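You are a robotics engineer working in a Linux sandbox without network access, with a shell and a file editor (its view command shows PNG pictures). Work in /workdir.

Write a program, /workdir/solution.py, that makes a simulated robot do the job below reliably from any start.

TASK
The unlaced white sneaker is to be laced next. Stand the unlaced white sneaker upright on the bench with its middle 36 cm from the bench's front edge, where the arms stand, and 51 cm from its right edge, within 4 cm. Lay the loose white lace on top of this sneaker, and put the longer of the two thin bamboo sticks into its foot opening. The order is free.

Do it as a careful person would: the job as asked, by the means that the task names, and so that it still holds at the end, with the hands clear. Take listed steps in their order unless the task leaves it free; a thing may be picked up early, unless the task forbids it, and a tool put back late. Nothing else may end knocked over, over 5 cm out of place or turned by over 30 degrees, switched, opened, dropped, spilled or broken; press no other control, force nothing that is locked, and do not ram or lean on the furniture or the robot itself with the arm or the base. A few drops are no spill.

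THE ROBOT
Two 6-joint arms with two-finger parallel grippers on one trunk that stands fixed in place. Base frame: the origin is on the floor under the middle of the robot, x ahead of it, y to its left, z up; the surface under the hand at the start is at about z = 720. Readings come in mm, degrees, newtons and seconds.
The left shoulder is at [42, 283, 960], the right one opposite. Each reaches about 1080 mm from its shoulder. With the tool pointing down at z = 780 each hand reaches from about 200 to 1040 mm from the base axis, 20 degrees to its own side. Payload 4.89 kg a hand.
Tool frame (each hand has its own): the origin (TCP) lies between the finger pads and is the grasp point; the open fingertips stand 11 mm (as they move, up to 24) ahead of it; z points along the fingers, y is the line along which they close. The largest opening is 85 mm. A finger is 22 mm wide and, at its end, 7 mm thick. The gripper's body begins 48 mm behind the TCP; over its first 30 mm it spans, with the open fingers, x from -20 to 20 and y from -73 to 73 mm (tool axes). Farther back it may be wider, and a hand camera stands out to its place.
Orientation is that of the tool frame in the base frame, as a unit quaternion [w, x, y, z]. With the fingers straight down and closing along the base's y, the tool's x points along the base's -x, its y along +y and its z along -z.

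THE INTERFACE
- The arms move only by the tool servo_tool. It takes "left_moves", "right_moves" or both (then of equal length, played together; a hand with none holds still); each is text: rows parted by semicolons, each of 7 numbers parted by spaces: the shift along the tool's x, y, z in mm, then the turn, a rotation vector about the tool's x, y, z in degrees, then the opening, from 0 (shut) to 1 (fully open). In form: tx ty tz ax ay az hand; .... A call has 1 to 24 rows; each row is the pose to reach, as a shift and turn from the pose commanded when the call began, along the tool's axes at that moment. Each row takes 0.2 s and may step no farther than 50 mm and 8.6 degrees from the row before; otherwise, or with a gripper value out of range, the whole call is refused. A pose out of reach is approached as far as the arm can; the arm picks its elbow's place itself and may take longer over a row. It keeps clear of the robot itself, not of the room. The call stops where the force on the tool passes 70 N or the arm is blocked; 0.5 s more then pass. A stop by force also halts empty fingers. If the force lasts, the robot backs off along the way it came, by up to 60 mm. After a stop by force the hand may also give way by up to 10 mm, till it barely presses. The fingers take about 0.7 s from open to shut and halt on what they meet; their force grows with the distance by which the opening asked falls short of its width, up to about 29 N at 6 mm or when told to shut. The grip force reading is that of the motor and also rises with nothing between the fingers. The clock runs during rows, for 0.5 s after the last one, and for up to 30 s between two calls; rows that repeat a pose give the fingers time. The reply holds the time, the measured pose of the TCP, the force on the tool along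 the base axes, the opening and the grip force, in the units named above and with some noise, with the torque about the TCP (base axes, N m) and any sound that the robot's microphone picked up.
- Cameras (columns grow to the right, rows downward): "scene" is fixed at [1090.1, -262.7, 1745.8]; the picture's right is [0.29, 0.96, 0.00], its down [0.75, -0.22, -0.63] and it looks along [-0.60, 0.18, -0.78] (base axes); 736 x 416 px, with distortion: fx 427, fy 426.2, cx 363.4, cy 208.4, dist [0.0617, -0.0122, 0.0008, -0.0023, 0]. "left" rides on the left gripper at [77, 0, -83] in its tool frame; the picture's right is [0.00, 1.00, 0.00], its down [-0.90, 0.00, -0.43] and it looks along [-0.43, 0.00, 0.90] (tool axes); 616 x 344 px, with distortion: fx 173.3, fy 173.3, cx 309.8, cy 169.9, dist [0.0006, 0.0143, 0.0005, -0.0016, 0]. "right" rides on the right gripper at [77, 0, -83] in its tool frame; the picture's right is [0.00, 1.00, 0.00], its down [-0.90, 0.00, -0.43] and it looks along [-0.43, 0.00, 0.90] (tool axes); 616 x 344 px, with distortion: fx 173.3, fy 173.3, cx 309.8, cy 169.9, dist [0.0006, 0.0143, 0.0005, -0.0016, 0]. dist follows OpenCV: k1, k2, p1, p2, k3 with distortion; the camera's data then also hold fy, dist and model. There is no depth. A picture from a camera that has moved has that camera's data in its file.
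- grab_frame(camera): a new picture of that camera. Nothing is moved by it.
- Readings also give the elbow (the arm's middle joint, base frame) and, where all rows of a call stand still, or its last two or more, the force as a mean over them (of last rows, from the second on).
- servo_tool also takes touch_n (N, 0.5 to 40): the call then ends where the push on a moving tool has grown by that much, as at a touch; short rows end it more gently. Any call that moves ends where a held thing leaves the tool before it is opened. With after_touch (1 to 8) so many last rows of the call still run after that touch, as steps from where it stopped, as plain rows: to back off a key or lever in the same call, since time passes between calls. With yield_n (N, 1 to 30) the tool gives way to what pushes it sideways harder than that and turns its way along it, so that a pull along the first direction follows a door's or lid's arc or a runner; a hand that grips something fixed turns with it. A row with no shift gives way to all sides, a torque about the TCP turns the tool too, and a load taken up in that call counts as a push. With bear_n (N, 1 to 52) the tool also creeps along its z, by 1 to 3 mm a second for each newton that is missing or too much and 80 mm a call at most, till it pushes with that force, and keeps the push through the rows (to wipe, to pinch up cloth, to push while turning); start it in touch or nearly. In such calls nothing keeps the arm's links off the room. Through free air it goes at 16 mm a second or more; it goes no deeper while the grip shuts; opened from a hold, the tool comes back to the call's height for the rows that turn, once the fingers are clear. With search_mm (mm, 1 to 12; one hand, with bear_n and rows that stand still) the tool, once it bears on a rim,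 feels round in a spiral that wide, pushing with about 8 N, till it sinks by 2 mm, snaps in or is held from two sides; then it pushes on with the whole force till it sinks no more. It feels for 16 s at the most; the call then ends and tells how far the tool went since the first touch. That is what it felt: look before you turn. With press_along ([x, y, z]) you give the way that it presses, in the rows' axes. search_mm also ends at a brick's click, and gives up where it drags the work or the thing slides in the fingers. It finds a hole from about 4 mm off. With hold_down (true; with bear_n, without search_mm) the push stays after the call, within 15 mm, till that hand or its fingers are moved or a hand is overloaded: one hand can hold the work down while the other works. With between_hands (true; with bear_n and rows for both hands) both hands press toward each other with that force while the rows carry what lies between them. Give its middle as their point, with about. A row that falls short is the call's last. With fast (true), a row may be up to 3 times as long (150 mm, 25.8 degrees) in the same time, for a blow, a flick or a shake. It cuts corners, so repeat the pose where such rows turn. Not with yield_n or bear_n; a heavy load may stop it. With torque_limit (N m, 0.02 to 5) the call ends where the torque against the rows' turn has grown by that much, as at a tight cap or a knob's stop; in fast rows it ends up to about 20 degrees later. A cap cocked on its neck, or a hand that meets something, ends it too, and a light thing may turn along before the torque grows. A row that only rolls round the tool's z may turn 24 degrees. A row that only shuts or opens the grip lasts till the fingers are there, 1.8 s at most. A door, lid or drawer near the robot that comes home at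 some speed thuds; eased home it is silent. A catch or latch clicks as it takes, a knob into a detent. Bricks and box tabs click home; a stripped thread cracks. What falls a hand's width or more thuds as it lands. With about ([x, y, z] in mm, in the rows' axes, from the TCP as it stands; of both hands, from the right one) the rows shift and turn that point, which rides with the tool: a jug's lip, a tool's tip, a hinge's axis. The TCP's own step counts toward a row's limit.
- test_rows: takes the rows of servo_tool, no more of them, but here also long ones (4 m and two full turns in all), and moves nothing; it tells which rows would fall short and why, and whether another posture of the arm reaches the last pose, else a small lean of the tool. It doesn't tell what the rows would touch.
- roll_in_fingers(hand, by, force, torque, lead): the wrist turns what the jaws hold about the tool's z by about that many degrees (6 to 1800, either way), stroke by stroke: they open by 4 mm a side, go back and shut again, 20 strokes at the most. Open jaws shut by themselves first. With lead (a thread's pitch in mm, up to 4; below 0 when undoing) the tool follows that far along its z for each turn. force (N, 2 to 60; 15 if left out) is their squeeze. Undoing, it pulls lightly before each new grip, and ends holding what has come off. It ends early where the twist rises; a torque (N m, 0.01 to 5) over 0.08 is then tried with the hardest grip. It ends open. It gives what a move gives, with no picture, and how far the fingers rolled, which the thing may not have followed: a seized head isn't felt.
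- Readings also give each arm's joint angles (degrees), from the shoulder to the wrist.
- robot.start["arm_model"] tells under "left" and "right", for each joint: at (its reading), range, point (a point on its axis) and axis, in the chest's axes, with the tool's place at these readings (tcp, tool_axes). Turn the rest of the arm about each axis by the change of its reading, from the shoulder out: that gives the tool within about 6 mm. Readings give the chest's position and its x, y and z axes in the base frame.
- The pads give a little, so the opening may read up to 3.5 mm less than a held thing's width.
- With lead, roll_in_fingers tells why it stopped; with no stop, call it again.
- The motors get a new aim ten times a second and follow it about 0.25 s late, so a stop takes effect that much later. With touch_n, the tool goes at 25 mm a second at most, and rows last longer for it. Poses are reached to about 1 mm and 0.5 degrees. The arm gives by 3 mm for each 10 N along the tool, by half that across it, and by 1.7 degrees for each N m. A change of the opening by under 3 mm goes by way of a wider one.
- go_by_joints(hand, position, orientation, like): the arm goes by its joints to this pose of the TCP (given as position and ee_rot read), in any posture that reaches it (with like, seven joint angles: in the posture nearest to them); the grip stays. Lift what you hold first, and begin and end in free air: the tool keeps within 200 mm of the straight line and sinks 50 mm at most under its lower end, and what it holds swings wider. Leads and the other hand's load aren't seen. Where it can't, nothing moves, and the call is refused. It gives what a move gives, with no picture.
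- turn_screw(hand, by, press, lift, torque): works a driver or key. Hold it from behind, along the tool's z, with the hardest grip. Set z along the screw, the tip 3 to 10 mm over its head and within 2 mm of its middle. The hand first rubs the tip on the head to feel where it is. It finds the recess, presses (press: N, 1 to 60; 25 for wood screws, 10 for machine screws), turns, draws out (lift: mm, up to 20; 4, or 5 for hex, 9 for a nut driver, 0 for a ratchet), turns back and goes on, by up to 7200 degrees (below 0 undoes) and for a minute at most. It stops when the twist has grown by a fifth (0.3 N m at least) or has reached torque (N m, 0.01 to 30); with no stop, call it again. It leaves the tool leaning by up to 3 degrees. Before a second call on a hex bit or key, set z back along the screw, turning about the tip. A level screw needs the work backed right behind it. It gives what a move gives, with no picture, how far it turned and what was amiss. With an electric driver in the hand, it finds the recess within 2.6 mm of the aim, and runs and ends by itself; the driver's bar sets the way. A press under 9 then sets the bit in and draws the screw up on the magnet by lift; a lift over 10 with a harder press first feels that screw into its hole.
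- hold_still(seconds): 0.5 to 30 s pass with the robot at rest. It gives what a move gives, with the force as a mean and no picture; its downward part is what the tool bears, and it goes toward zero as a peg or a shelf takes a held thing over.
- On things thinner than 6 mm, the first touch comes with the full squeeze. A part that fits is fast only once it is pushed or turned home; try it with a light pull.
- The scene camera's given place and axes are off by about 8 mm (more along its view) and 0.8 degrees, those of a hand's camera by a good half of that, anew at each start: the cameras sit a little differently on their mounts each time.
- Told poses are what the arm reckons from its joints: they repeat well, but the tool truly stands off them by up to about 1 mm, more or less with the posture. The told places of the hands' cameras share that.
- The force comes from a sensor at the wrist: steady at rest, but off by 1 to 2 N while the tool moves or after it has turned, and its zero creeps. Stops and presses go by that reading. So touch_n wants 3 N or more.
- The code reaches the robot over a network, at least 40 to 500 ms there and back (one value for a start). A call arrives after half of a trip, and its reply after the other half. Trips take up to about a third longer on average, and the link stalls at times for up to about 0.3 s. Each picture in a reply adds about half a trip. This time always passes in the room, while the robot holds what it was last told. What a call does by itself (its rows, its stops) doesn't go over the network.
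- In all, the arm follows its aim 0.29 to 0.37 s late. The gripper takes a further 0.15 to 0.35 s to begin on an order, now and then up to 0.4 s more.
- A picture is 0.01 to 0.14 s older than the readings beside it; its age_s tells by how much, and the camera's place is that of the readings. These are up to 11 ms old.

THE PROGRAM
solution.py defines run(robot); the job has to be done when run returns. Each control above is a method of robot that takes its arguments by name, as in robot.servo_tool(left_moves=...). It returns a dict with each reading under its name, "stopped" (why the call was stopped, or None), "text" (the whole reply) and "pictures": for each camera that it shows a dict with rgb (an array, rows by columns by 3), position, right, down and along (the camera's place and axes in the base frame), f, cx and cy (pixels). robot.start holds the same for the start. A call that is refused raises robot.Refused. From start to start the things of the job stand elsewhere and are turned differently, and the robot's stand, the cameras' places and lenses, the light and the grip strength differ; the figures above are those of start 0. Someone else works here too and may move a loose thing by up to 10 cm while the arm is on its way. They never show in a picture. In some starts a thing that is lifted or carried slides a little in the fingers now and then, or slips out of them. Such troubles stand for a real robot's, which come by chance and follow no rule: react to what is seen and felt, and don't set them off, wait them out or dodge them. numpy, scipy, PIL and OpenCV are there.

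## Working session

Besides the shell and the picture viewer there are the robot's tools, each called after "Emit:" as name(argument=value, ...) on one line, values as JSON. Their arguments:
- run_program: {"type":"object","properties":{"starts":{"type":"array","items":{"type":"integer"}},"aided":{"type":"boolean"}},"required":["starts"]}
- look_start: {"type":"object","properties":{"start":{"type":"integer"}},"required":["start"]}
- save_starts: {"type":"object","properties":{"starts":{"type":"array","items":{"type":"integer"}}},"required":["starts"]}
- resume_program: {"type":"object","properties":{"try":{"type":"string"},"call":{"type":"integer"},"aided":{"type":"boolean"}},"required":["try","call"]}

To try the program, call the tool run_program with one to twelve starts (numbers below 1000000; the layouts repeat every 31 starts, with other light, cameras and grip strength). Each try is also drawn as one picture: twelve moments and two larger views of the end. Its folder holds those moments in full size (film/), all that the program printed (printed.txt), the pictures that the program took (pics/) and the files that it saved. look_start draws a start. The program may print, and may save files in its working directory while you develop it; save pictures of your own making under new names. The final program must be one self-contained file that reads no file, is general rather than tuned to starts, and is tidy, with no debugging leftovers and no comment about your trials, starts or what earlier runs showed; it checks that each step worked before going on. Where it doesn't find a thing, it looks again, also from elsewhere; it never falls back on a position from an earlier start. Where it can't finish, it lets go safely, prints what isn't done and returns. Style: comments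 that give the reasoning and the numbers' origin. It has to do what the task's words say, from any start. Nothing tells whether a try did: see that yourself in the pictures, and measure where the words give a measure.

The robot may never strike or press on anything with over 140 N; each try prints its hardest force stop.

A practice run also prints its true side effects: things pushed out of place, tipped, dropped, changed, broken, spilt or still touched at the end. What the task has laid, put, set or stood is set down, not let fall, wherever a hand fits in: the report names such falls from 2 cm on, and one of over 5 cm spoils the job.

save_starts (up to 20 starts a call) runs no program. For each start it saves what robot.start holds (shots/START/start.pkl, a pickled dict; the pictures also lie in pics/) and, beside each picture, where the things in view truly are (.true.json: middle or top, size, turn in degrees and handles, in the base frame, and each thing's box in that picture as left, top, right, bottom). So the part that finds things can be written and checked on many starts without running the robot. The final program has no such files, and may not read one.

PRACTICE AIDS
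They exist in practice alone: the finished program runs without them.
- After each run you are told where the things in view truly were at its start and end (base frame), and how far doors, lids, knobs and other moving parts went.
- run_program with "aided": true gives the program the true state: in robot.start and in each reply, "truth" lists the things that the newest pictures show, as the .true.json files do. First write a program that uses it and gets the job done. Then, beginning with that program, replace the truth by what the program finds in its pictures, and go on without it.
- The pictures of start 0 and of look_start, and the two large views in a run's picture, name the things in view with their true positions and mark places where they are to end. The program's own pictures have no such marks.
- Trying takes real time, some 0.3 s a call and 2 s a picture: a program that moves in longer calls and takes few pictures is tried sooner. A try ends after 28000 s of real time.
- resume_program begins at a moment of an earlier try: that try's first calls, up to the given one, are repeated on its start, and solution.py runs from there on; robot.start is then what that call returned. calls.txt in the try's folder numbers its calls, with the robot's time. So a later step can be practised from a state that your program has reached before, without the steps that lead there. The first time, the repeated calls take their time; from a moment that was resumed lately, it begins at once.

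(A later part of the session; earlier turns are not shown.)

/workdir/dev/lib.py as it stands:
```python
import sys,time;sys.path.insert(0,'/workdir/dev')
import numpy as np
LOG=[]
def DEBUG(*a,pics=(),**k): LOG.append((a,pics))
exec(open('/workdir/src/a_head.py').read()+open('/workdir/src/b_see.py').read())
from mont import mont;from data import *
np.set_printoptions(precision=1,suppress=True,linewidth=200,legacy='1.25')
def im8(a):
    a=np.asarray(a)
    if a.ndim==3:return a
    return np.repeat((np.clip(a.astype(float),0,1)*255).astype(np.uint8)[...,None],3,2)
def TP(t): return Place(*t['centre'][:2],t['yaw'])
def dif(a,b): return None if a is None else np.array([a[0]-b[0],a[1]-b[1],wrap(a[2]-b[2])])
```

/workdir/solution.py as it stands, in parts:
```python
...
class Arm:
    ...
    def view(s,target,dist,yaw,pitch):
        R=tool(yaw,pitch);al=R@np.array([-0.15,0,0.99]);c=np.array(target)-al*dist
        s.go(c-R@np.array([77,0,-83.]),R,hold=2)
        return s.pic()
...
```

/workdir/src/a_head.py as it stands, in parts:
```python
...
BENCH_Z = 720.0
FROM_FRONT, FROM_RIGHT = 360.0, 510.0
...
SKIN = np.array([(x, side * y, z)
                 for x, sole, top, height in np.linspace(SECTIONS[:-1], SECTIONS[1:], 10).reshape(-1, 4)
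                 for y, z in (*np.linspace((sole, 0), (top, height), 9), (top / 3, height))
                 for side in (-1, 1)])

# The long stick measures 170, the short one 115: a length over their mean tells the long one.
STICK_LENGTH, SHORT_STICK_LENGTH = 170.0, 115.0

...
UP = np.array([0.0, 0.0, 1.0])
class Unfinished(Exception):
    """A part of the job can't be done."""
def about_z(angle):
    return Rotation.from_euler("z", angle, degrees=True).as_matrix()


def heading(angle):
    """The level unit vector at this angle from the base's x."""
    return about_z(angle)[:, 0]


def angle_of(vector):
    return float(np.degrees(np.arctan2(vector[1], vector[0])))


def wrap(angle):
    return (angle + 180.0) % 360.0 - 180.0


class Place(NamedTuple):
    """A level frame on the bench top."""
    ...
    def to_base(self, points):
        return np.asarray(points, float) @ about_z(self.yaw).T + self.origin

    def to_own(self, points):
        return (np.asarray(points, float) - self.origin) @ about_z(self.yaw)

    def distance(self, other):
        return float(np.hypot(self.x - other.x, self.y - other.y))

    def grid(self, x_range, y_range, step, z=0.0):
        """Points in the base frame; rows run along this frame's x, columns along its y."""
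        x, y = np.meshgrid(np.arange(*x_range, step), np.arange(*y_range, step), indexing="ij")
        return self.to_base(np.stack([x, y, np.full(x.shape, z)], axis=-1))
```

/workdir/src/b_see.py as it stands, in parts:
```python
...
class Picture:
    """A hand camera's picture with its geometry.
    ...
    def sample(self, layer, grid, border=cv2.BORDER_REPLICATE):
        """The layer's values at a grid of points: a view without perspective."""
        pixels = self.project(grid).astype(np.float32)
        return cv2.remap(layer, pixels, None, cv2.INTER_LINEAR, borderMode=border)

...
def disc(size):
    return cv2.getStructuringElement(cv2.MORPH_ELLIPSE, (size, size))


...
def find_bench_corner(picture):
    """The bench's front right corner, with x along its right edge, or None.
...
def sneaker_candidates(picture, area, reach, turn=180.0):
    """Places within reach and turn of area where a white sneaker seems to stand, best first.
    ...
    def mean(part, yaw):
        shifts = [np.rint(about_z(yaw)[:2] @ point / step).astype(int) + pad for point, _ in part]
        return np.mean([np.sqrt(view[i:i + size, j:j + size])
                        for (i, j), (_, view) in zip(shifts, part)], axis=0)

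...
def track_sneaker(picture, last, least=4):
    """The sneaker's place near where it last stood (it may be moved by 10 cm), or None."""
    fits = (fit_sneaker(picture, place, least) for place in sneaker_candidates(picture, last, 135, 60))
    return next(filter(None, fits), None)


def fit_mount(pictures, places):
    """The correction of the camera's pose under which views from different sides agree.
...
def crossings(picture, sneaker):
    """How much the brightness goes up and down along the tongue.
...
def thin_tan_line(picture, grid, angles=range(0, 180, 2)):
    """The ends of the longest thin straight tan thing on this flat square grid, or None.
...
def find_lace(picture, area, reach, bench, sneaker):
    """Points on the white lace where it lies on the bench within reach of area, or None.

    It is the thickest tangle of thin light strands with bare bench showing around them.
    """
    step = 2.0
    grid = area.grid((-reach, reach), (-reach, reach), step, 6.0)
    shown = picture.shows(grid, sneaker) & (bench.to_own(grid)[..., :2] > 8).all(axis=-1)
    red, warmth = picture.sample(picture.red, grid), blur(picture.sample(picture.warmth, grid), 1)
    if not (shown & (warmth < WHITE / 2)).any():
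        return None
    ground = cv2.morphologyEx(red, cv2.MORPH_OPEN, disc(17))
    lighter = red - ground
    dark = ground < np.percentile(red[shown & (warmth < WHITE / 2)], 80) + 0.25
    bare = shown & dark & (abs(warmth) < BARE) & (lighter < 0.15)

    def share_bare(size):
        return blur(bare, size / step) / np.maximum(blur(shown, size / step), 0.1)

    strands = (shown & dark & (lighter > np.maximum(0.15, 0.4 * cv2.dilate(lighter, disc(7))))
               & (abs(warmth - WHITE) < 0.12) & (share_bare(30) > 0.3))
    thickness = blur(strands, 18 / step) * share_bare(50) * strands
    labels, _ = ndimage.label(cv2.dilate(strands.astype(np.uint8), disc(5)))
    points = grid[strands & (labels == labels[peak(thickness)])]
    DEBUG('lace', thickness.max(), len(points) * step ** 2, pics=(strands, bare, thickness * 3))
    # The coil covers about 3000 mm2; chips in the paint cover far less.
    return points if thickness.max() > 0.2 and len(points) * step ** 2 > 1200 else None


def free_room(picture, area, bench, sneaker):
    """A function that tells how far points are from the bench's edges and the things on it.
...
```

View /tmp/c.png

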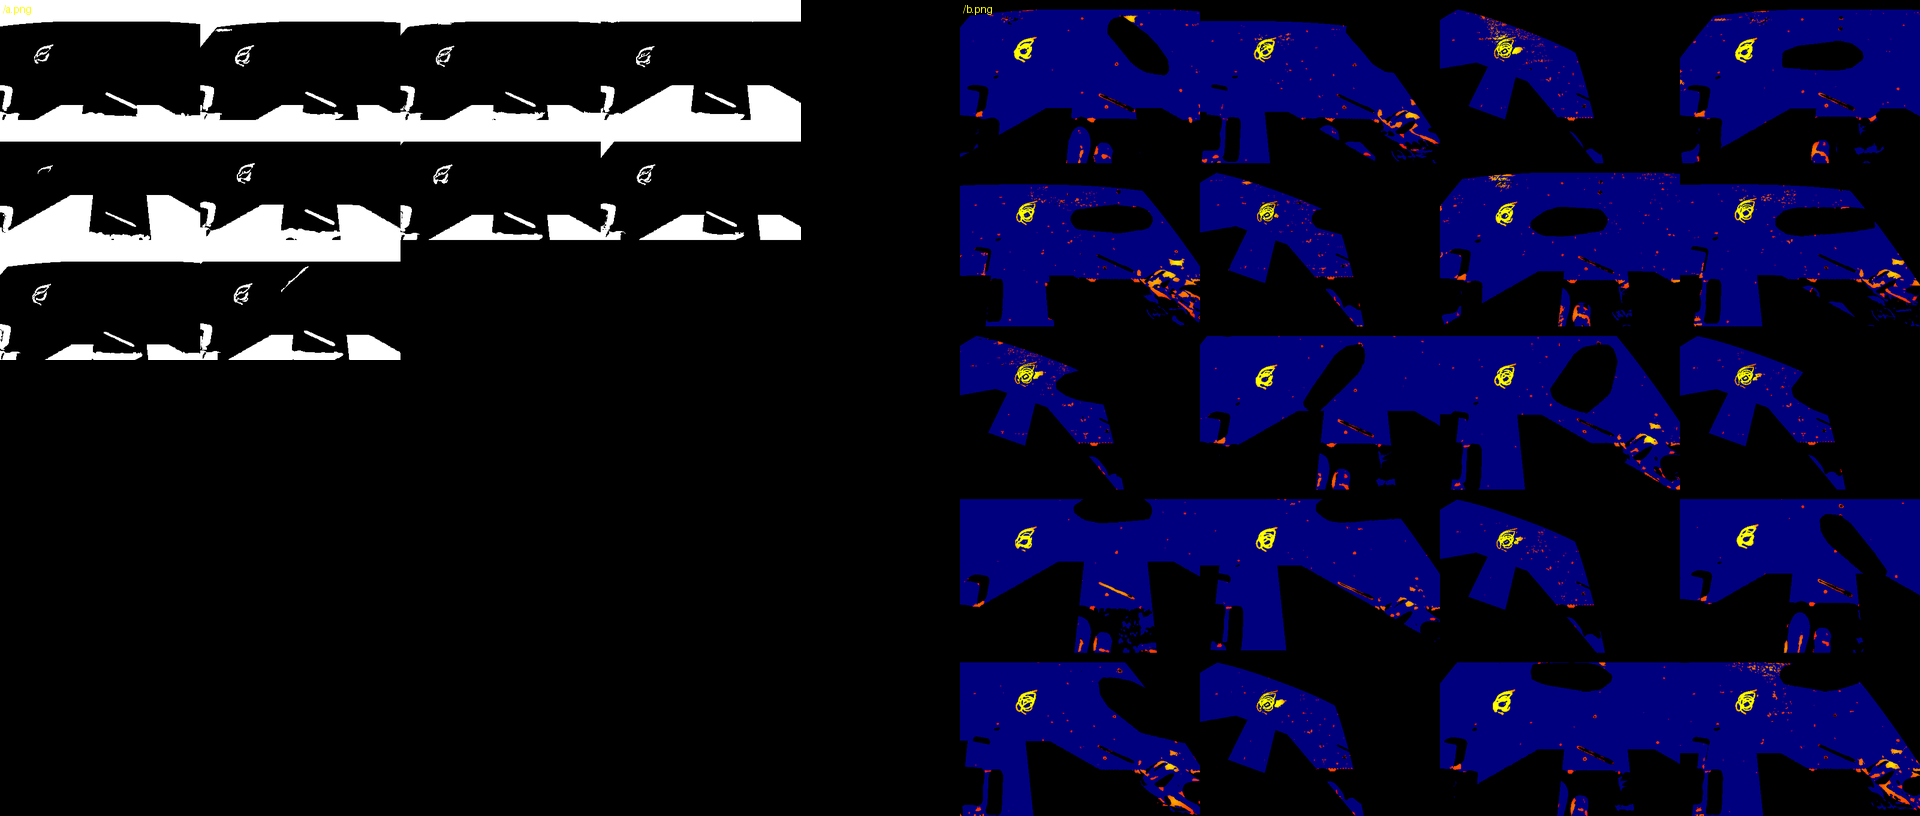

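```bash
cd /workdir && python3 - <<'E'
s=open('src/b_see.py').read()
s=s.replace('''    ground = cv2.morphologyEx(red, cv2.MORPH_OPEN, disc(17))
    lighter = red - ground
''','''    ground = picture.sample(cv2.morphologyEx(picture.red, cv2.MORPH_OPEN, disc(13)), grid)
    # Grain makes up to about 8 grey levels, which counts for more in the shade.
    lighter = red - ground - 8 / np.exp(ground)
''').replace("(lighter < 0.15)","(lighter < 0.1)").replace("np.maximum(0.15, 0.4 * cv2.dilate(lighter, disc(7)))","np.maximum(0.1, 0.3 * cv2.dilate(lighter, disc(15)))")
open('src/b_see.py','w').write(s)
E
python3 /tmp/t.py | sed "s/('stick'[^)]*))//g; s/.*('over'[^)]*)[^)]*)//"
cat > src/c_move.py <<'E'
# ---------------------------------------------------------------------------- moving

CAMERA = np.array([77.0, 0.0, -83.0])
# The nearly shut fingertips stand this far ahead of the TCP.
FINGERTIP = 24.0
# At this height the fingertips pass well over the shoes and the stick's upper end (125).
TRAVEL_Z = BENCH_Z + 190.0
# The left wrist turns 175 either way, less the up to 60 that the shoulder has turned.
YAW_RANGE = (-175.0, 115.0)


def tool_axes(yaw, pitch=0.0):
    """Fingers down with the camera behind them as seen along yaw; pitch tilts them toward it."""
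    return about_z(yaw) @ Rotation.from_euler("y", 180.0 + pitch, degrees=True).as_matrix()


def hand_clearance(position, yaw, width, sneaker):
    """How far the upright hand, taken as a few balls, stays from the sneaker."""
    balls = np.array([(77, 0, -97, 30), (35, 0, -95, 25), (0, 0, -95, 42)] + [
        (0, side * y, z, radius) for side in (-1, 1) for y, z, radius in (
            (width / 2 + 4, 8, 12), (width / 2 + 8, -18, 15), (width / 4 + 28, -50, 22))])
    centres = sneaker.to_own(position + balls[:, :3] @ tool_axes(yaw).T)
    return float((cKDTree(SKIN).query(centres)[0] - balls[:, 3]).min())


class Arm:
    """One arm, moved along straight lines in the base frame."""

    def __init__(self, robot, side):
        self.robot, self.side = robot, side
        self.mount = np.zeros(6)
        self.opening = 1.0
        self.read(robot.start)

    def read(self, reply):
        w, x, y, z = reply[f"{self.side}_ee_rot"]
        self.axes = Rotation.from_quat([x, y, z, w]).as_matrix()
        self.position = np.array(reply[f"{self.side}_position"], float)
        self.yaw = wrap(angle_of(self.axes[:, 1]) - 90)
        self.pitch = float(np.degrees(np.arcsin(self.axes[2, 0])))
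        self.width = reply[f"{self.side}_gripper_width"]
        self.force = np.array(reply.get(f"{self.side}_mean force", reply[f"{self.side}_ft_force"]))
        DEBUG('read', self.side, reply=reply, arm=self)

    def rows(self, poses):
        return "; ".join(" ".join(f"{value:.3f}" for value in (
            *(position - self.position) @ self.axes,
            *Rotation.from_matrix(self.axes.T @ axes).as_rotvec(degrees=True), self.opening))
            for position, axes in poses)

    def move(self, position=None, yaw=None, pitch=None, opening=None, step=40.0, turn=8.0,
             rest=1, point=np.zeros(3), **stops):
        """Brings point (in the tool frame) to position; tells whether nothing stopped it.

        step and turn are the most that a row may make; rest rows at the end let the arm settle.
        """
        if opening is not None:
            self.opening = opening
        position = self.position + self.axes @ point if position is None else position
        end = np.r_[position, self.yaw if yaw is None else yaw, self.pitch if pitch is None else pitch]
        for _ in range(6):
            start = np.r_[self.position + self.axes @ point, self.yaw, self.pitch]
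            way = end - start
            count = int(max(np.linalg.norm(way[:3]) / step, np.linalg.norm(way[3:]) / turn)) + 1
            # A call has 24 rows at most, and a row's rotation vector stays under half a turn.
            part = np.minimum(np.arange(1, min(count + rest, 21) + 1) / count, 1)
            poses = [(v[:3] - tool_axes(*v[3:]) @ point, tool_axes(*v[3:]))
                     for v in start + part[:, None] * way]
            reply = self.robot.servo_tool(**{f"{self.side}_moves": self.rows(poses)}, **stops)
            self.read(reply)
            if reply["stopped"]:
                return False
            if part[-1] == 1:
                return np.linalg.norm(self.position + self.axes @ point - position) < 10
        return False

    def rise(self, height=TRAVEL_Z, step=25.0):
        return self.position[2] > height - 5 or self.move(np.r_[self.position[:2], height], step=step)

    def travel(self, position, yaw, pitch=0.0):
        """Takes the open, empty hand to a pose that is clear above the bench."""
        self.rise()
        return self.move(position, yaw, pitch, opening=1.0, rest=2)

    def shut(self, position=None):
        # The fingers may begin 0.75 s late and need 0.7 s: five rows and the call's last 0.5 s.
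        self.move(position, opening=0.0, rest=5)
        return self.width

    def weigh(self):
        """The upward force on the hand at rest."""
        self.read(self.robot.hold_still(seconds=0.5))
        return self.force[2]

    def picture(self):
        data = self.robot.grab_frame(camera=self.side)["pictures"][self.side]
        DEBUG('picture', data=data, arm=self)
        return Picture(data, self.mount, self.width > 80)

    def look_at(self, target, distance, yaw=0.0, lean=5.0):
        """A picture of target, looking along yaw and leaning from straight down by lean.

        The middle of the part that the gripper leaves free lies 5 degrees off the fingers' line.
        """
        ray = np.sin(np.radians(lean)) * heading(yaw) - np.cos(np.radians(lean)) * UP
        self.travel(target - distance * ray - tool_axes(yaw, 5 - lean) @ CAMERA, yaw, 5 - lean)
        return self.picture()


E
cat > src/d_job.py <<'E'
# ---------------------------------------------------------------------------- the job

# Just behind its tongue the sneaker is 74 wide, so the fingers (85) fit round it, and they
# stay clear of the stick and the lace.
SNEAKER_GRIP = np.array([-45.0, -1.0, 64.0])
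# High enough to pass over the lace's coil (25), low enough to land on its sole if it slips.
SNEAKER_LIFT = 38.0
# The stick is held 140 from its tip, between the very fingertips, pointing away from the camera.
STICK_TIP = np.array([-140.0, 0.0, 22.0])
# With its tip on the insole the stick rests on the heel's collar at about 35 degrees. It goes
# in a little steeper, so that the fingers stay over the collar, and settles by 1 cm.
STICK_SLOPE = 42.0
OVER_OPENING, ON_INSOLE = np.array([-92.0, 0.0, 122.0]), np.array([-22.0, 0.0, 27.0])
# Over the tongue the loops keep the coil from sliding off; the TCP is then about 103 high.
LACE_REST = np.array([25.0, 0.0, 103.0])
# Of the 40 that the task allows, this much may be used up; the rest is for errors in seeing.
GOAL_SLACK = 20.0
# A held stick or lace keeps the fingers at least this far apart.
HELD = 1.5


class Job:
    def __init__(self, robot):
        self.arm, self.right = Arm(robot, "left"), Arm(robot, "right")
        self.bench = self.goal = self.sneaker = None
        self.stick_seen = self.lace_seen = None
        self.stick_in = self.lace_on = False

    def not_done(self):
        placed = self.sneaker is not None and self.sneaker.distance(self.goal) < GOAL_SLACK
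        return [text for done, text in ((placed, "the sneaker isn't at its place"),
                                        (self.stick_in, "the stick isn't in the foot opening"),
                                        (self.lace_on, "the lace isn't on the sneaker")) if not done]

    def do(self):
        self.find_bench()
        self.find_sneaker()
        for _ in range(14):
            DEBUG('STATE', self.sneaker, self.not_done())
            if not self.not_done():
                if self.withdraw():
                    return
            elif route := self.plan_route():
                self.move_sneaker(*route)
            elif not self.stick_in:
                self.put_stick_in()
            elif not self.lace_on:
                self.lay_lace()
            else:
                raise Unfinished("something is in the way at the sneaker's place")
            self.inspect()
        raise Unfinished("too many attempts failed")

    # ------------------------------------------------------------------ looking

    def find_bench(self):
        """Looks down beside the right shoulder for the corner, then again from right over it."""
        for x, y in ((230, -640), (330, -800), (380, -480), (200, -950), (400, -250)):
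            rough = find_bench_corner(self.right.look_at(Place(x, y).origin, 450, lean=-5))
            if rough is not None:
                self.bench = find_bench_corner(self.right.look_at(rough.to_base([150, -5, 0]), 450))
            DEBUG('BENCH', rough, self.bench)
            if self.bench is not None:
                self.goal = Place(*self.bench.to_base([FROM_FRONT, FROM_RIGHT, 0])[:2], self.bench.yaw)
                DEBUG('GOAL', self.goal)
                return
        raise Unfinished("the bench's front right corner wasn't found")

    def search(self, seen=None):
        """Pictures, each with the area it shows: where a thing was last seen, then the whole bench."""
        areas = [Place(*self.bench.to_base([x, y, 0])[:2]) for x, y in (
            (240, 620), (420, 700), (240, 350), (240, 900))]
        for yaw, lean in ((0, 5), (-50, -10), (50, 20)):
            if seen is not None:
                yield self.arm.look_at(seen.origin, 330, yaw, lean), seen
            for area in areas:
                yield self.arm.look_at(area.origin, 450, yaw, lean), area

    def sneaker_views(self, place):
        """Pictures from either side, slanted so that the hand's shadow misses the sneaker."""
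        views = sorted(((35, 22), (-35, -22)), key=lambda view: abs(view[0] - self.arm.yaw))
        return [self.arm.look_at(place.to_base([0, 0, 70]), 270, *view) for view in views]

    def find_sneaker(self):
        """Finds the white sneaker whose tongue no lace crosses, and corrects the camera by it."""
        for picture, area in self.search():
            for rough in sneaker_candidates(picture, area, 400):
                pictures = self.sneaker_views(rough)
                places = [track_sneaker(view, rough, least=6) for view in pictures]
                DEBUG('CAND', rough, places)
                if None in places or places[0].distance(places[1]) > 20:
                    continue
                self.bare = max(map(crossings, pictures, places))
                DEBUG('BARE', self.bare)
                if self.bare < 0.15:
                    self.arm.mount = pictures[1].mount = fit_mount(pictures, places)
                    self.sneaker = track_sneaker(pictures[1], places[1]) or places[1]
                    return
        raise Unfinished("the unlaced white sneaker wasn't found")

    def sneaker_stayed(self, picture, slack=6.0):
        """Updates the sneaker's place from the picture; tells whether it is seen where it was."""
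        before, now = self.sneaker, track_sneaker(picture, self.sneaker)
        self.sneaker = now or before
        DEBUG('TRACK', now)
        return now is not None and now.distance(before) < slack and abs(wrap(now.yaw - before.yaw)) < 5

    def inspect(self):
        """Sees where the sneaker stands, and whether the stick is in it and the lace on it."""
        for _ in range(3):
            pictures = self.sneaker_views(self.sneaker)
            self.sneaker_stayed(pictures[0])
            if self.sneaker_stayed(pictures[1]):
                self.stick_in = stick_in_opening(pictures, self.sneaker)
                self.lace_on = lace_on_top(pictures, self.bench, self.sneaker)
                return
            self.sneaker_stayed(self.arm.look_at(self.sneaker.origin, 430))
        raise Unfinished("the sneaker isn't seen standing upright any more")

    def withdraw(self):
        """Takes the hand well clear; tells whether the sneaker is then still where it was."""
        return self.sneaker_stayed(self.arm.look_at(self.sneaker.origin, 420, lean=20), 10)

    # ------------------------------------------------------------------ the sneaker

    def plan_route(self):
        """Where to turn the sneaker and where to set it down, or None if it is best left standing.

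        The toe is to point left, as the left hand brings the stick and the lace from the toe's
        side. If one of them lies in the way, the sneaker first goes as near as there is room.
        """
        off = self.sneaker.distance(self.goal)
        faces_left = 55 < self.sneaker.yaw < YAW_RANGE[1] or self.stick_in
        if off < GOAL_SLACK and faces_left:
            return None
        area = Place(*self.bench.to_base([220, FROM_RIGHT + 60, 0])[:2])
        picture = self.arm.look_at(area.origin, 540)
        self.sneaker_stayed(picture)
        room = free_room(picture, area, self.bench, self.sneaker)
        sole = SKIN[SKIN[:, 2] == 0]
        sole = np.vstack([sole, sole / 2])

        def cost(place):
            lack = max(0.0, 12 - room(place.to_base(sole)).min())
            return place.distance(self.goal) + 0.2 * abs(place.yaw - 90) + 20 * lack

        shifts = (0, -7, 7, -14, 14, -30, 30, -50, 50, -80, 80, -120)
        end = min((Place(self.goal.x + dx, self.goal.y + dy, yaw)
                   for dx in shifts for dy in shifts for yaw in (90, 75, 105)), key=cost)
        DEBUG('END', end, cost(end))
        if faces_left and off < end.distance(self.goal) + 5:
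            return None
        # Turning sweeps a circle of 138; with little turning to do, the direct way will serve.
        spots = area.grid((-150, 150), (-300, 300), 15.0).reshape(-1, 3)
        detour = sum(np.linalg.norm(spots - place.origin, axis=1) ** 2 for place in (self.sneaker, end))
        needed = 165 if abs(wrap(end.yaw - self.sneaker.yaw)) > 30 or off > 130 else 0
        spot = spots[np.argmin(np.sqrt(detour) + 10 * np.maximum(needed - room(spots), 0))]
        DEBUG('SPOT', spot, room(spot))
        return spot, end

    def move_sneaker(self, spot, end):
        arm = self.arm
        for _ in range(4):
            # The camera goes on the toe's side, away from the stick, if the wrist allows.
            offset = -180.0 if -165 < wrap(self.sneaker.yaw - 180) <= 90 else 0.0
            grip = self.sneaker.to_base(SNEAKER_GRIP)
            arm.travel(grip + 130 * UP, wrap(self.sneaker.yaw + offset))
            if self.sneaker_stayed(arm.picture()):
                break
        else:
            return
        grip = self.sneaker.to_base(SNEAKER_GRIP)
        arm.move(grip + 75 * UP, wrap(self.sneaker.yaw + offset), step=25)
        empty = arm.weigh()
        if not arm.move(grip, step=5, touch_n=6):
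            return
        if 55 < arm.shut() < 82:
            middle = (self.sneaker.origin - arm.position) @ arm.axes
            lift = SNEAKER_LIFT * UP
            for position, yaw, step in ((self.sneaker.origin, None, 8), (spot, None, 22),
                                        (spot, end.yaw + offset, 22), (end.origin, None, 22)):
                if not arm.move(position + lift, yaw, step=step, point=middle) or arm.width < 55:
                    break
            # It is let go once the bench bears its weight (3.3 N).
            for _ in range(3):
                if arm.width < 55:
                    break
                arm.move(np.r_[arm.position[:2], grip[2] - 4], step=3, touch_n=5)
                if arm.position[2] < grip[2] + 1 or arm.weigh() > empty + 2:
                    break
        arm.move(opening=1.0, rest=3)

    # ------------------------------------------------------------------ the stick

    def stick_on_bench(self, picture, area, reach):
        """The ends of the longer stick, if it lies within reach of area."""
        ends = thin_tan_line(picture, area.grid((-reach, reach), (-reach, reach), 1.5, 2.0))
        DEBUG('STICK', ends is not None and (ends, np.linalg.norm(ends[1] - ends[0])))
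        if ends is None or abs(np.linalg.norm(ends[1] - ends[0]) - STICK_LENGTH) > STICK_SLACK:
            return None
        self.stick_seen = Place(*ends.mean(axis=0)[:2])
        return ends

    def stick_grip(self, ends):
        """Position and yaw of the hand for the end of the stick that has more room."""
        grips = []
        for tip, other in (ends, ends[::-1]):
            yaw = angle_of(tip - other)
            position = ends.mean(axis=0) + STICK_LENGTH / 2 * heading(yaw) - tool_axes(yaw) @ STICK_TIP
            if YAW_RANGE[0] < yaw < YAW_RANGE[1]:
                # Given room at both ends, the camera is better on the robot's side.
                room = min(hand_clearance(position, yaw, 25, self.sneaker), 8)
                grips.append((room + heading(yaw)[0], position, yaw))
        DEBUG('GRIPS', grips)
        return max(grips, key=lambda grip: grip[0])[1:]

    def pick_stick(self):
        arm = self.arm
        for picture, area in self.search(self.stick_seen):
            ends = self.stick_on_bench(picture, area, 330)
            for _ in range(3):
                if ends is None:
                    break
                position, yaw = self.stick_grip(ends)
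                arm.travel(np.r_[position[:2], TRAVEL_Z], yaw)
                arm.move(position + 120 * UP, step=25)
                before, ends = self.stick_seen, self.stick_on_bench(arm.picture(), self.stick_seen, 200)
                if ends is not None and self.stick_seen.distance(before) < 20:
                    position, yaw = self.stick_grip(ends)
                    return self.pinch_stick(position, yaw)
        raise Unfinished("the longer stick wasn't found")

    def pinch_stick(self, position, yaw):
        """The stick is only 4 thick, so the fingertips feel for the bench and shut right there."""
        arm = self.arm
        arm.move(np.r_[position[:2], arm.position[2]], yaw, opening=0.25, rest=2)
        if not arm.move(position + 8 * UP, step=15, touch_n=8):
            return False
        for _ in range(3):
            arm.move(position - 6 * UP, step=1.5, touch_n=4)
            if arm.position[2] < position[2] + 2:
                return HELD < arm.shut() < 7
        return False

    def carry_to_sneaker(self, offset):
        """Brings what is held beside the sneaker and makes sure of the sneaker's place from there."""
        arm = self.arm
        if not arm.rise(step=14):
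            return False
        for _ in range(3):
            yaw = np.clip(wrap(self.sneaker.yaw + offset), *YAW_RANGE)
            camera = self.sneaker.to_base([0, 100, 290]) - 15 * heading(yaw)
            if arm.width < HELD or not arm.move(camera - tool_axes(yaw) @ CAMERA, yaw, step=25, rest=2):
                return False
            if self.sneaker_stayed(arm.picture()):
                return arm.width > HELD
        return False

    def put_stick_in(self):
        arm = self.arm
        picked = self.pick_stick()
        taken_from = arm.position, arm.yaw
        if picked and self.carry_to_sneaker(0):
            over, inside = self.sneaker.to_base([OVER_OPENING, ON_INSOLE])
            yaw = np.clip(self.sneaker.yaw, *YAW_RANGE)
            if arm.move(over, yaw, STICK_SLOPE, step=22, turn=6, point=STICK_TIP) and arm.width > HELD:
                arm.weigh()
                arm.move(inside, step=5, touch_n=4, point=STICK_TIP)
                # The collar is 80 high at its lowest; a tip 25 under that is inside.
                if self.sneaker.to_own(arm.position + arm.axes @ STICK_TIP)[2] < 55:
                    arm.move(opening=0.3, rest=3)
                    arm.move(arm.position - 50 * arm.axes[:, 2], step=12)
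                    return
                arm.move(over, step=12, point=STICK_TIP)
        self.put_back(*taken_from)

    def put_back(self, position, yaw):
        """Lays what is still held back where it was taken from."""
        arm = self.arm
        if arm.opening == 0 and arm.width > HELD:
            if np.linalg.norm(arm.position - position) > 5:
                arm.rise()
                arm.move(np.r_[position[:2], TRAVEL_Z], yaw, 0.0, step=25)
                arm.move(position, step=10, touch_n=6)
            arm.move(opening=0.4, rest=3)

    # ------------------------------------------------------------------ the lace

    def lace_on_bench(self, picture, area, reach):
        points = find_lace(picture, area, reach, self.bench, self.sneaker)
        if points is not None:
            self.lace_seen = Place(*points.mean(axis=0)[:2])
        return points

    def lace_grip(self, points):
        """Position and yaw at which the open fingers gather the coil across its narrow way."""
        best = None
        for yaw in np.arange(YAW_RANGE[0] + 5, YAW_RANGE[1], 5.0):
            frame = Place(*points.mean(axis=0)[:2], yaw)
            along, across, _ = frame.to_own(points).T
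            sides = np.percentile(across[np.argsort(abs(along))[:len(along) // 3]], [1, 99])
            position = frame.to_base([0, sides.mean(), FINGERTIP])
            # Loose ends are better on the camera's side, where the toe will bear them.
            cost = (across.std() + 0.1 * (along.max() + along.min()) + max(np.ptp(sides) - 68, 0)
                    + max(8 - hand_clearance(position - 6 * UP, yaw, 85, self.sneaker), 0))
            if best is None or cost < best[0]:
                best = cost, position, yaw
        DEBUG('LACEGRIP', best)
        return best[1:]

    def pick_lace(self):
        arm = self.arm
        for picture, area in self.search(self.lace_seen):
            points = self.lace_on_bench(picture, area, 400)
            for _ in range(3):
                if points is None:
                    break
                position, yaw = self.lace_grip(points)
                arm.travel(np.r_[position[:2], TRAVEL_Z], yaw)
                arm.move(position + 120 * UP, step=25)
                before, points = self.lace_seen, self.lace_on_bench(arm.picture(), self.lace_seen, 170)
                if points is not None and self.lace_seen.distance(before) < 25:
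                    return self.gather_lace(*self.lace_grip(points))
        raise Unfinished("the white lace wasn't found")

    def gather_lace(self, position, yaw):
        """The fingertips come forward by 13 as they shut, so the hand rises to keep them skimming."""
        arm = self.arm
        arm.move(np.r_[position[:2], arm.position[2]], yaw, rest=2)
        if not arm.move(position, step=15, touch_n=8):
            return False
        arm.move(position - 6 * UP, opening=0.85, rest=2)
        arm.move(position - 2 * UP, opening=0.6, rest=2)
        return arm.shut(position + 1 * UP) > HELD

    def lay_lace(self):
        arm = self.arm
        picked = self.pick_lace()
        taken_from = arm.position, arm.yaw
        if picked and self.carry_to_sneaker(-180):
            rest = self.sneaker.to_base(LACE_REST)
            if (arm.move(rest + 95 * UP, wrap(self.sneaker.yaw - 180), step=20, rest=3)
                    and arm.move(rest + 35 * UP, step=10) and arm.width > HELD):
                arm.move(rest - 6 * UP, step=2, touch_n=3)
                # Opened in steps, the bunched coil spreads without springing off.
                arm.move(arm.position + 3 * UP, opening=0.3, rest=2)
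                arm.move(opening=0.6)
                arm.move(opening=1.0)
                arm.rise(step=10)
                self.lace_seen = self.sneaker
                return
        self.put_back(*taken_from)

    def let_go(self):
        """Sets down whatever is still held, right where it is, and takes the hand clear."""
        arm = self.arm
        if arm.opening == 0 and arm.width > HELD:
            arm.move(np.r_[arm.position[:2], BENCH_Z + FINGERTIP], step=10, touch_n=6)
            arm.move(opening=min(1.0, arm.width / 85 + 0.3), rest=3)
        arm.rise(TRAVEL_Z + 100)


def run(robot):
    job = Job(robot)
    try:
        job.do()
        print("Done: the sneaker stands at its place, with the stick in it and the lace on top.")
    except (Unfinished, robot.Refused) as reason:
        job.let_go()
        print(f"Not finished, as {reason}: {'; '.join(job.not_done()) or 'the last check failed'}.")
E
cat >> src/b_see.py <<'E'
def stick_in_opening(pictures, sneaker):
    """Whether the stick is seen rising out of the foot opening from both sides.

    Each picture is laid on the slope from the insole to the heel's collar. Only a stick that
    lies on that slope shows at the same place in both.
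    """
    own = Place(0, 0).grid((-170, -20), (-75, 75), 1.5, -BENCH_Z)
    own[..., 2] = 22.0 - 0.68 * own[..., 0]
    crossing = []
    for picture in pictures:
        ends = thin_tan_line(picture, sneaker.to_base(own), range(50, 131, 2))
        if ends is None:
            return False
        ends = sneaker.to_own(ends)
        rear, front = ends[np.argsort(ends[:, 0])]
        DEBUG('IN', rear, front)
        if front[0] - rear[0] < 50:
            return False
        crossing.append(np.interp(-75, (rear[0], front[0]), (rear[1], front[1])))
    return abs(crossing[0] - crossing[1]) < 12 and abs(np.mean(crossing)) < 25


def lace_on_top(pictures, bench, sneaker):
    """Whether strands cross the tongue and no part of the coil lies on the bench beside it."""
    DEBUG('ON', [crossings(picture, sneaker) for picture in pictures])
    return (max(crossings(picture, sneaker) for picture in pictures) > 0.09
            and all(find_lace(picture, sneaker, 150, bench, sneaker) is None for picture in pictures))


E
python3 - <<'E'
h=open('/workdir/src/a_head.py').read()
h=h.replace('''# The long stick measures 170, the short one 115: a length over their mean tells the long one.
STICK_LENGTH, SHORT_STICK_LENGTH = 170.0, 115.0''','''# The long stick measures 170, the short one 115: a length within 22 of 170 tells the long one.
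STICK_LENGTH, STICK_SLACK = 170.0, 22.0''')
open('/workdir/src/a_head.py','w').write(h)
E
cat > src/z_debug.py <<'E'


import pickle as _pk, re as _re, traceback as _tb
np.set_printoptions(precision=1,suppress=True,linewidth=250,legacy='1.25')
_L=[];_P=[]
def DEBUG(*a,pics=(),reply=None,arm=None,data=None):
    if reply is not None:
        s='  %s t%.1f %s y%.0f p%.0f w%.1f F%s %s'%(arm.side[0],reply['clock'],arm.position,arm.yaw,arm.pitch,arm.width,arm.force,(reply.get('stopped') or '')[:110])
    elif data is not None:
        _P.append((data,arm.mount.copy(),arm.width>80));s='  PIC %d'%(len(_P)-1)
    else: s=_re.sub(r'(\d\.\d\d\d)\d+',r'\1',' '.join(map(str,a))).replace('\n',' ').replace('array','')
    _L.append(s)
_run=run
def run(robot):
    try:
        if '_before' in globals(): _before(robot)
        _run(robot)
    finally:
        open('log.txt','w').write('\n'.join(_L)+'\n');_pk.dump(_P,open('views.pkl','wb'))
        print('rounds',sum(l.startswith('STATE') for l in _L))
E
cat > dev/build.py <<'E'
import sys,re
s=''.join(open('/workdir/src/'+f).read() for f in('a_head.py','b_see.py','c_move.py','d_job.py'))
if sys.argv[1]=='final':
    s=''.join(l for l in s.splitlines(True) if not l.lstrip().startswith('DEBUG('))
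else:
    s+=open('/workdir/src/z_debug.py').read()
    for f in sys.argv[2:]: s+=open(f).read()
compile(s,'solution.py','exec');open('/workdir/solution.py','w').write(s);print(len(s.splitlines()),'lines')
E
python3 dev/build.py dev; python3 -c "
import solution as s,numpy as np
print(s.tool_axes(30,20)-s.about_z(30)@np.diag([-1,1,-1])@s.Rotation.from_euler('y',20,degrees=True).as_matrix())
print(s.hand_clearance(np.array([13,195,744.]),65,25,s.Place(0,0,90)))"; python3 -m pyflakes solution.py
```

```text
  ('lace', ([-1.3, -7.3]), 0.43, 3896.0) 0.02 0.019 ('laced', 0.337)  ('lace', ([-0.2, -5. ]), 0.39, 3452.0) ('lace', ([-5.9, -4.2]), 0.37, 2720.0)
  ('lace', ([ 2.4, -2.8]), 0.4, 3700.0) 0.02 0.023 ('laced', 0.498)  ('lace', ([0.3, 1.4]), 0.43, 3300.0) ('lace', ([-6., 4.]), 0.4, 2596.0)
  ('lace', ([ 3.7, -0.8]), 0.43, 3624.0) 0.026 0.032 ('laced', 0.464)  ('lace', ([-8.5, -3.7]), 0.42, 3564.0) ('lace', ([-10.3, -2.4]), 0.4, 3052.0)
  ('lace', ([ 2.3, -1.1]), 0.49, 4080.0) 0.025 0.051 ('laced', 0.402)  ('lace', ([ 0.5, -4.2]), 0.45, 3860.0) ('lace', ([-4.2, -2.4]), 0.41, 2964.0)
  ('lace', ([-1.7, -2.8]), 0.48, 4088.0) 0.009 0.013 ('laced', 0.471)  ('lace', ([-2.1, 2.6]), 0.52, 4476.0) ('lace', ([-2.1, 2.9]), 0.42, 2860.0)
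  ('lace', ([-11.6,  3.6]), 0.47, 4136.0) 0.022 0.024 ('laced', 0.418)  ('lace', ([-5. , 1.4]), 0.45, 3744.0) ('lace', ([-4.3, 5.6]), 0.4, 2848.0)
  ('lace', ([ -2.2, -12.4]), 0.42, 3876.0) 0.02 0.025 ('laced', 0.401)  ('lace', ([-5. , 0.4]), 0.48, 4040.0) ('lace', ([-5.9, 1.5]), 0.4, 2844.0)
  ('lace', ([-6. , 4.2]), 0.44, 3600.0) 0.024 0.048 ('laced', 0.541)  ('lace', ([-9.8, -2.8]), 0.43, 3672.0) ('lace', ([-11. ,  0.9]), 0.39, 2852.0)
  ('lace', ([ -5.9, -13.5]), 0.43, 3724.0) 0.024 0.03 ('laced', 0.415)  ('lace', ([ 3.7, -0.4]), 0.44, 3480.0) ('lace', ([-2. , 2.4]), 0.38, 2732.0)
  ('lace', ([ -8.4, -10.2]), 0.44, 4068.0) 0.02 0.028 ('laced', 0.516)  ('lace', ([-6., -2.]), 0.47, 4160.0) ('lace', ([-6.4, -0.3]), 0.41, 3052.0)
933 lines
[[0. 0. 0.]
 [0. 0. 0.]
 [0. 0. 0.]]
38.38351680794892
python3.13: No module named pyflakes
```

Emit:
run_program(starts=[0,1,2,4,10,41])

```text
start 0: the program ran to its end; ended at 81 s after 43 calls; force stops 0; side effects: none; picture: runs/009_start0/film.png
truly, at the start (base frame, mm): unlaced white sneaker middle [317.0, 56.0, 773.0], turned -42.0 degrees; workbench top [535.0, -20.0, 720.0], turned -90.0 degrees; white lace middle [351.0, -257.0, 727.0]; bamboo lacing stick middle [570.0, 125.0, 722.0], turned 65.0 degrees; white sneaker middle [691.0, 245.0, 773.0], turned -54.0 degrees; striped lace middle [679.0, 297.0, 750.0]; shoe cleaner spray trigger middle [509.0, -531.0, 900.0], turned to -0.0 degrees (shut 0.0, open 20.0); brown dusting brush middle [705.0, -385.0, 737.0], turned -2.0 degrees; cream polishing rag middle [722.0, -133.0, 726.0], its own corners [[643.0, -107.0, 723.0], [645.0, -108.0, 729.0], [794.0, -97.0, 729.0], [792.0, -94.0, 723.0]], 55% lying open; sponge middle [550.0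, -450.0, 736.0]; blue palm brush middle [849.0, 232.0, 735.0], turned -65.0 degrees; black canvas shoe middle [818.0, 60.0, 764.0], turned -6.0 degrees
truly, at the end (base frame, mm): unlaced white sneaker middle [529.0, -123.0, 773.0], turned 90.0 degrees; white lace middle [351.0, -257.0, 727.0]; bamboo lacing stick middle [570.0, 125.0, 722.0], turned 65.0 degrees; shoe cleaner spray trigger middle [509.0, -531.0, 900.0], turned to -0.0 degrees (shut 0.0, open 20.0); shoe cleaner spray middle [520.0, -560.0, 832.0], turned -70.0 degrees; sponge middle [550.0, -450.0, 736.0]
truly, parts that move: shoe cleaner spray trigger turns from 0 (shut) to 20 (open) degrees: -0 at the start, -0 to -0 on the way, -0 at the end
Not finished, as the sneaker isn't seen standing upright any more: the sneaker isn't at its place; the stick isn't in the foot opening; the lace isn't on the sneaker.
rounds 1

start 1: the program ran to its end; ended at 87 s after 48 calls; force stops 0; side effects: none; picture: runs/009_start1/film.png
truly, at the start (base frame, mm): unlaced white sneaker middle [288.0, 253.0, 773.0], turned 47.0 degrees; workbench top [485.0, 30.0, 720.0], turned -90.0 degrees; white lace middle [301.0, -207.0, 727.0]; bamboo lacing stick middle [520.0, 175.0, 722.0], turned 65.0 degrees; striped lace middle [629.0, 347.0, 750.0]; white sneaker middle [641.0, 295.0, 773.0], turned -54.0 degrees; beige skate shoe middle [900.0, 475.0, 867.0], turned 19.0 degrees; orange-heeled running shoe middle [941.0, 388.0, 849.0], turned 11.0 degrees; blue palm brush middle [799.0, 282.0, 735.0], turned -65.0 degrees; beige skate shoe middle [880.0, 507.0, 777.0], turned 13.0 degrees
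truly, at the end (base frame, mm): unlaced white sneaker middle [483.0, -75.0, 773.0], turned 89.0 degrees; workbench top [485.0, 30.0, 720.0], turned -90.0 degrees; white lace middle [301.0, -207.0, 727.0]; bamboo lacing stick middle [520.0, 175.0, 722.0], turned 65.0 degrees; shoe cleaner spray trigger middle [460.0, -481.0, 900.0], turned to -0.0 degrees (shut 0.0, open 20.0); shoe cleaner spray middle [470.0, -510.0, 832.0], turned -70.0 degrees; sponge middle [500.0, -400.0, 736.0]; white sneaker middle [641.0, 295.0, 773.0], turned -54.0 degrees; striped lace middle [629.0, 347.0, 750.0]
truly, parts that move: shoe cleaner spray trigger turns from 0 (shut) to 20 (open) degrees: -0 at the start, -0 to -0 on the way, -0 at the end
Not finished, as the sneaker isn't seen standing upright any more: the sneaker isn't at its place; the stick isn't in the foot opening; the lace isn't on the sneaker.
rounds 1

start 2: the program ran to its end; ended at 102 s after 55 calls; force stops 0; side effects: none; picture: runs/009_start2/film.png
truly, at the start (base frame, mm): unlaced white sneaker middle [329.0, 18.0, 773.0], turned -43.0 degrees; workbench top [535.0, -20.0, 720.0], turned -90.0 degrees; white lace middle [351.0, -257.0, 727.0]; bamboo lacing stick middle [570.0, 125.0, 722.0], turned 65.0 degrees; shoe cleaner spray trigger middle [510.0, -531.0, 900.0], turned to -0.0 degrees (shut 0.0, open 20.0); shoe cleaner spray middle [520.0, -560.0, 832.0], turned -70.0 degrees; brown dusting brush middle [705.0, -385.0, 737.0], turned -2.0 degrees; sponge middle [550.0, -450.0, 736.0]; white sneaker middle [691.0, 245.0, 773.0], turned -54.0 degrees; pale buffing brush middle [645.0, -510.0, 737.0], turned -95.0 degrees; striped lace middle [679.0, 297.0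, 750.0]; black polishing brush middle [720.0, -515.0, 737.0], turned -86.0 degrees; lid of the black polish middle [815.0, -450.0, 735.0], turned -90.0 degrees
truly, at the end (base frame, mm): unlaced white sneaker middle [536.0, -114.0, 773.0], turned 88.0 degrees; white lace middle [351.0, -257.0, 727.0]; bamboo lacing stick middle [570.0, 125.0, 722.0], turned 65.0 degrees; shoe cleaner spray trigger middle [510.0, -531.0, 900.0], turned to -0.0 degrees (shut 0.0, open 20.0); shoe cleaner spray middle [520.0, -560.0, 832.0], turned -70.0 degrees; sponge middle [550.0, -450.0, 736.0]
truly, parts that move: shoe cleaner spray trigger turns from 0 (shut) to 20 (open) degrees: -0 at the start, -0 to -0 on the way, -0 at the end
Not finished, as the sneaker isn't seen standing upright any more: the sneaker isn't at its place; the stick isn't in the foot opening; the lace isn't on the sneaker.
rounds 2

start 4: the program ran to its end; ended at 208 s after 111 calls; force stops 0; side effects: none; picture: runs/009_start4/film.png
truly, at the start (base frame, mm): unlaced white sneaker middle [458.0, 27.0, 773.0], turned 93.0 degrees; workbench top [585.0, -20.0, 720.0], turned -90.0 degrees; white lace middle [401.0, -257.0, 727.0]; bamboo lacing stick middle [620.0, 125.0, 722.0], turned 65.0 degrees; white sneaker middle [741.0, 245.0, 773.0], turned -54.0 degrees; striped lace middle [729.0, 297.0, 750.0]; shoe cleaner spray trigger middle [559.0, -531.0, 900.0], turned to -0.0 degrees (shut 0.0, open 20.0)
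truly, at the end (base frame, mm): unlaced white sneaker middle [582.0, -121.0, 773.0], turned 90.0 degrees; white lace middle [586.0, -100.0, 804.0]; bamboo lacing stick middle [584.0, -201.0, 795.0], turned 91.0 degrees; shoe cleaner spray trigger middle [559.0, -531.0, 900.0], turned to -0.0 degrees (shut 0.0, open 20.0); shoe cleaner spray middle [570.0, -560.0, 832.0], turned -70.0 degrees; cream polishing rag middle [772.0, -133.0, 726.0], its own corners [[693.0, -107.0, 723.0], [695.0, -108.0, 729.0], [844.0, -97.0, 729.0], [842.0, -94.0, 723.0]], 55% lying open; black canvas shoe middle [807.0, -32.0, 764.0], turned 169.0 degrees; sponge middle [600.0, -450.0, 736.0]
truly, parts that move: shoe cleaner spray trigger turns from 0 (shut) to 20 (open) degrees: -0 at the start, -0 to -0 on the way, -0 at the end
Done: the sneaker stands at its place, with the stick in it and the lace on top.
rounds 6

start 10: the program ran to its end; ended at 210 s after 122 calls; force stops 0; side effects: none; picture: runs/009_start10/film.png
truly, at the start (base frame, mm): unlaced white sneaker middle [322.0, 104.0, 773.0], turned -90.0 degrees; workbench top [635.0, -20.0, 720.0], turned -90.0 degrees; white lace middle [451.0, -257.0, 727.0]; bamboo lacing stick middle [670.0, 125.0, 722.0], turned 65.0 degrees; shoe cleaner spray trigger middle [609.0, -531.0, 900.0], turned to -0.0 degrees (shut 0.0, open 20.0); striped lace middle [779.0, 297.0, 750.0]; white sneaker middle [791.0, 245.0, 773.0], turned -54.0 degrees; sponge middle [650.0, -450.0, 736.0]; shoe cleaner spray middle [620.0, -560.0, 832.0], turned -70.0 degrees; brown dusting brush middle [805.0, -385.0, 737.0], turned -2.0 degrees; pale buffing brush middle [745.0, -510.0, 737.0], turned -95.0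 degrees
truly, at the end (base frame, mm): unlaced white sneaker middle [629.0, -123.0, 773.0], turned 90.0 degrees; workbench top [635.0, -20.0, 720.0], turned -90.0 degrees; white lace middle [451.0, -257.0, 727.0]; bamboo lacing stick middle [670.0, 125.0, 722.0], turned 65.0 degrees; shoe cleaner spray trigger middle [609.0, -531.0, 900.0], turned to -0.0 degrees (shut 0.0, open 20.0); shoe cleaner spray middle [620.0, -560.0, 832.0], turned -70.0 degrees; sponge middle [650.0, -450.0, 736.0]
truly, parts that move: shoe cleaner spray trigger turns from 0 (shut) to 20 (open) degrees: -0 at the start, -0 to -0 on the way, -0 at the end
Not finished, as the sneaker isn't seen standing upright any more: the sneaker isn't at its place; the stick isn't in the foot opening; the lace isn't on the sneaker.
rounds 1

start 41: the program ran to its end; ended at 171 s after 102 calls; force stops 0; side effects: none; picture: runs/009_start41/film.png
truly, at the start (base frame, mm): unlaced white sneaker middle [322.0, 104.0, 773.0], turned -90.0 degrees; workbench top [635.0, -20.0, 720.0], turned -90.0 degrees; white lace middle [451.0, -257.0, 727.0]; bamboo lacing stick middle [670.0, 125.0, 722.0], turned 65.0 degrees; shoe cleaner spray trigger middle [609.0, -531.0, 900.0], turned to -0.0 degrees (shut 0.0, open 20.0); striped lace middle [779.0, 297.0, 750.0]; white sneaker middle [791.0, 245.0, 773.0], turned -54.0 degrees; sponge middle [650.0, -450.0, 736.0]; cream polishing rag middle [822.0, -133.0, 726.0], its own corners [[743.0, -107.0, 723.0], [745.0, -108.0, 729.0], [894.0, -97.0, 729.0], [892.0, -94.0, 723.0]], 55% lying open; brown dusting brush middle [805.0, -385.0, 737.0], turned -2.0 degrees; shoe cleaner spray middle [620.0, -560.0, 832.0],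 turned -70.0 degrees; black canvas shoe middle [857.0, -32.0, 764.0], turned 169.0 degrees; pale buffing brush middle [745.0, -510.0, 737.0], turned -95.0 degrees
truly, at the end (base frame, mm): unlaced white sneaker middle [637.0, -115.0, 773.0], turned 89.0 degrees; white lace middle [451.0, -257.0, 727.0]; bamboo lacing stick middle [670.0, 125.0, 722.0], turned 65.0 degrees; shoe cleaner spray trigger middle [609.0, -531.0, 900.0], turned to -0.0 degrees (shut 0.0, open 20.0); shoe cleaner spray middle [620.0, -560.0, 832.0], turned -70.0 degrees; sponge middle [650.0, -450.0, 736.0]
truly, parts that move: shoe cleaner spray trigger turns from 0 (shut) to 20 (open) degrees: -0 at the start, -0 to -0 on the way, -0 at the end
Not finished, as the sneaker isn't seen standing upright any more: the sneaker isn't at its place; the stick isn't in the foot opening; the lace isn't on the sneaker.
rounds 1
```

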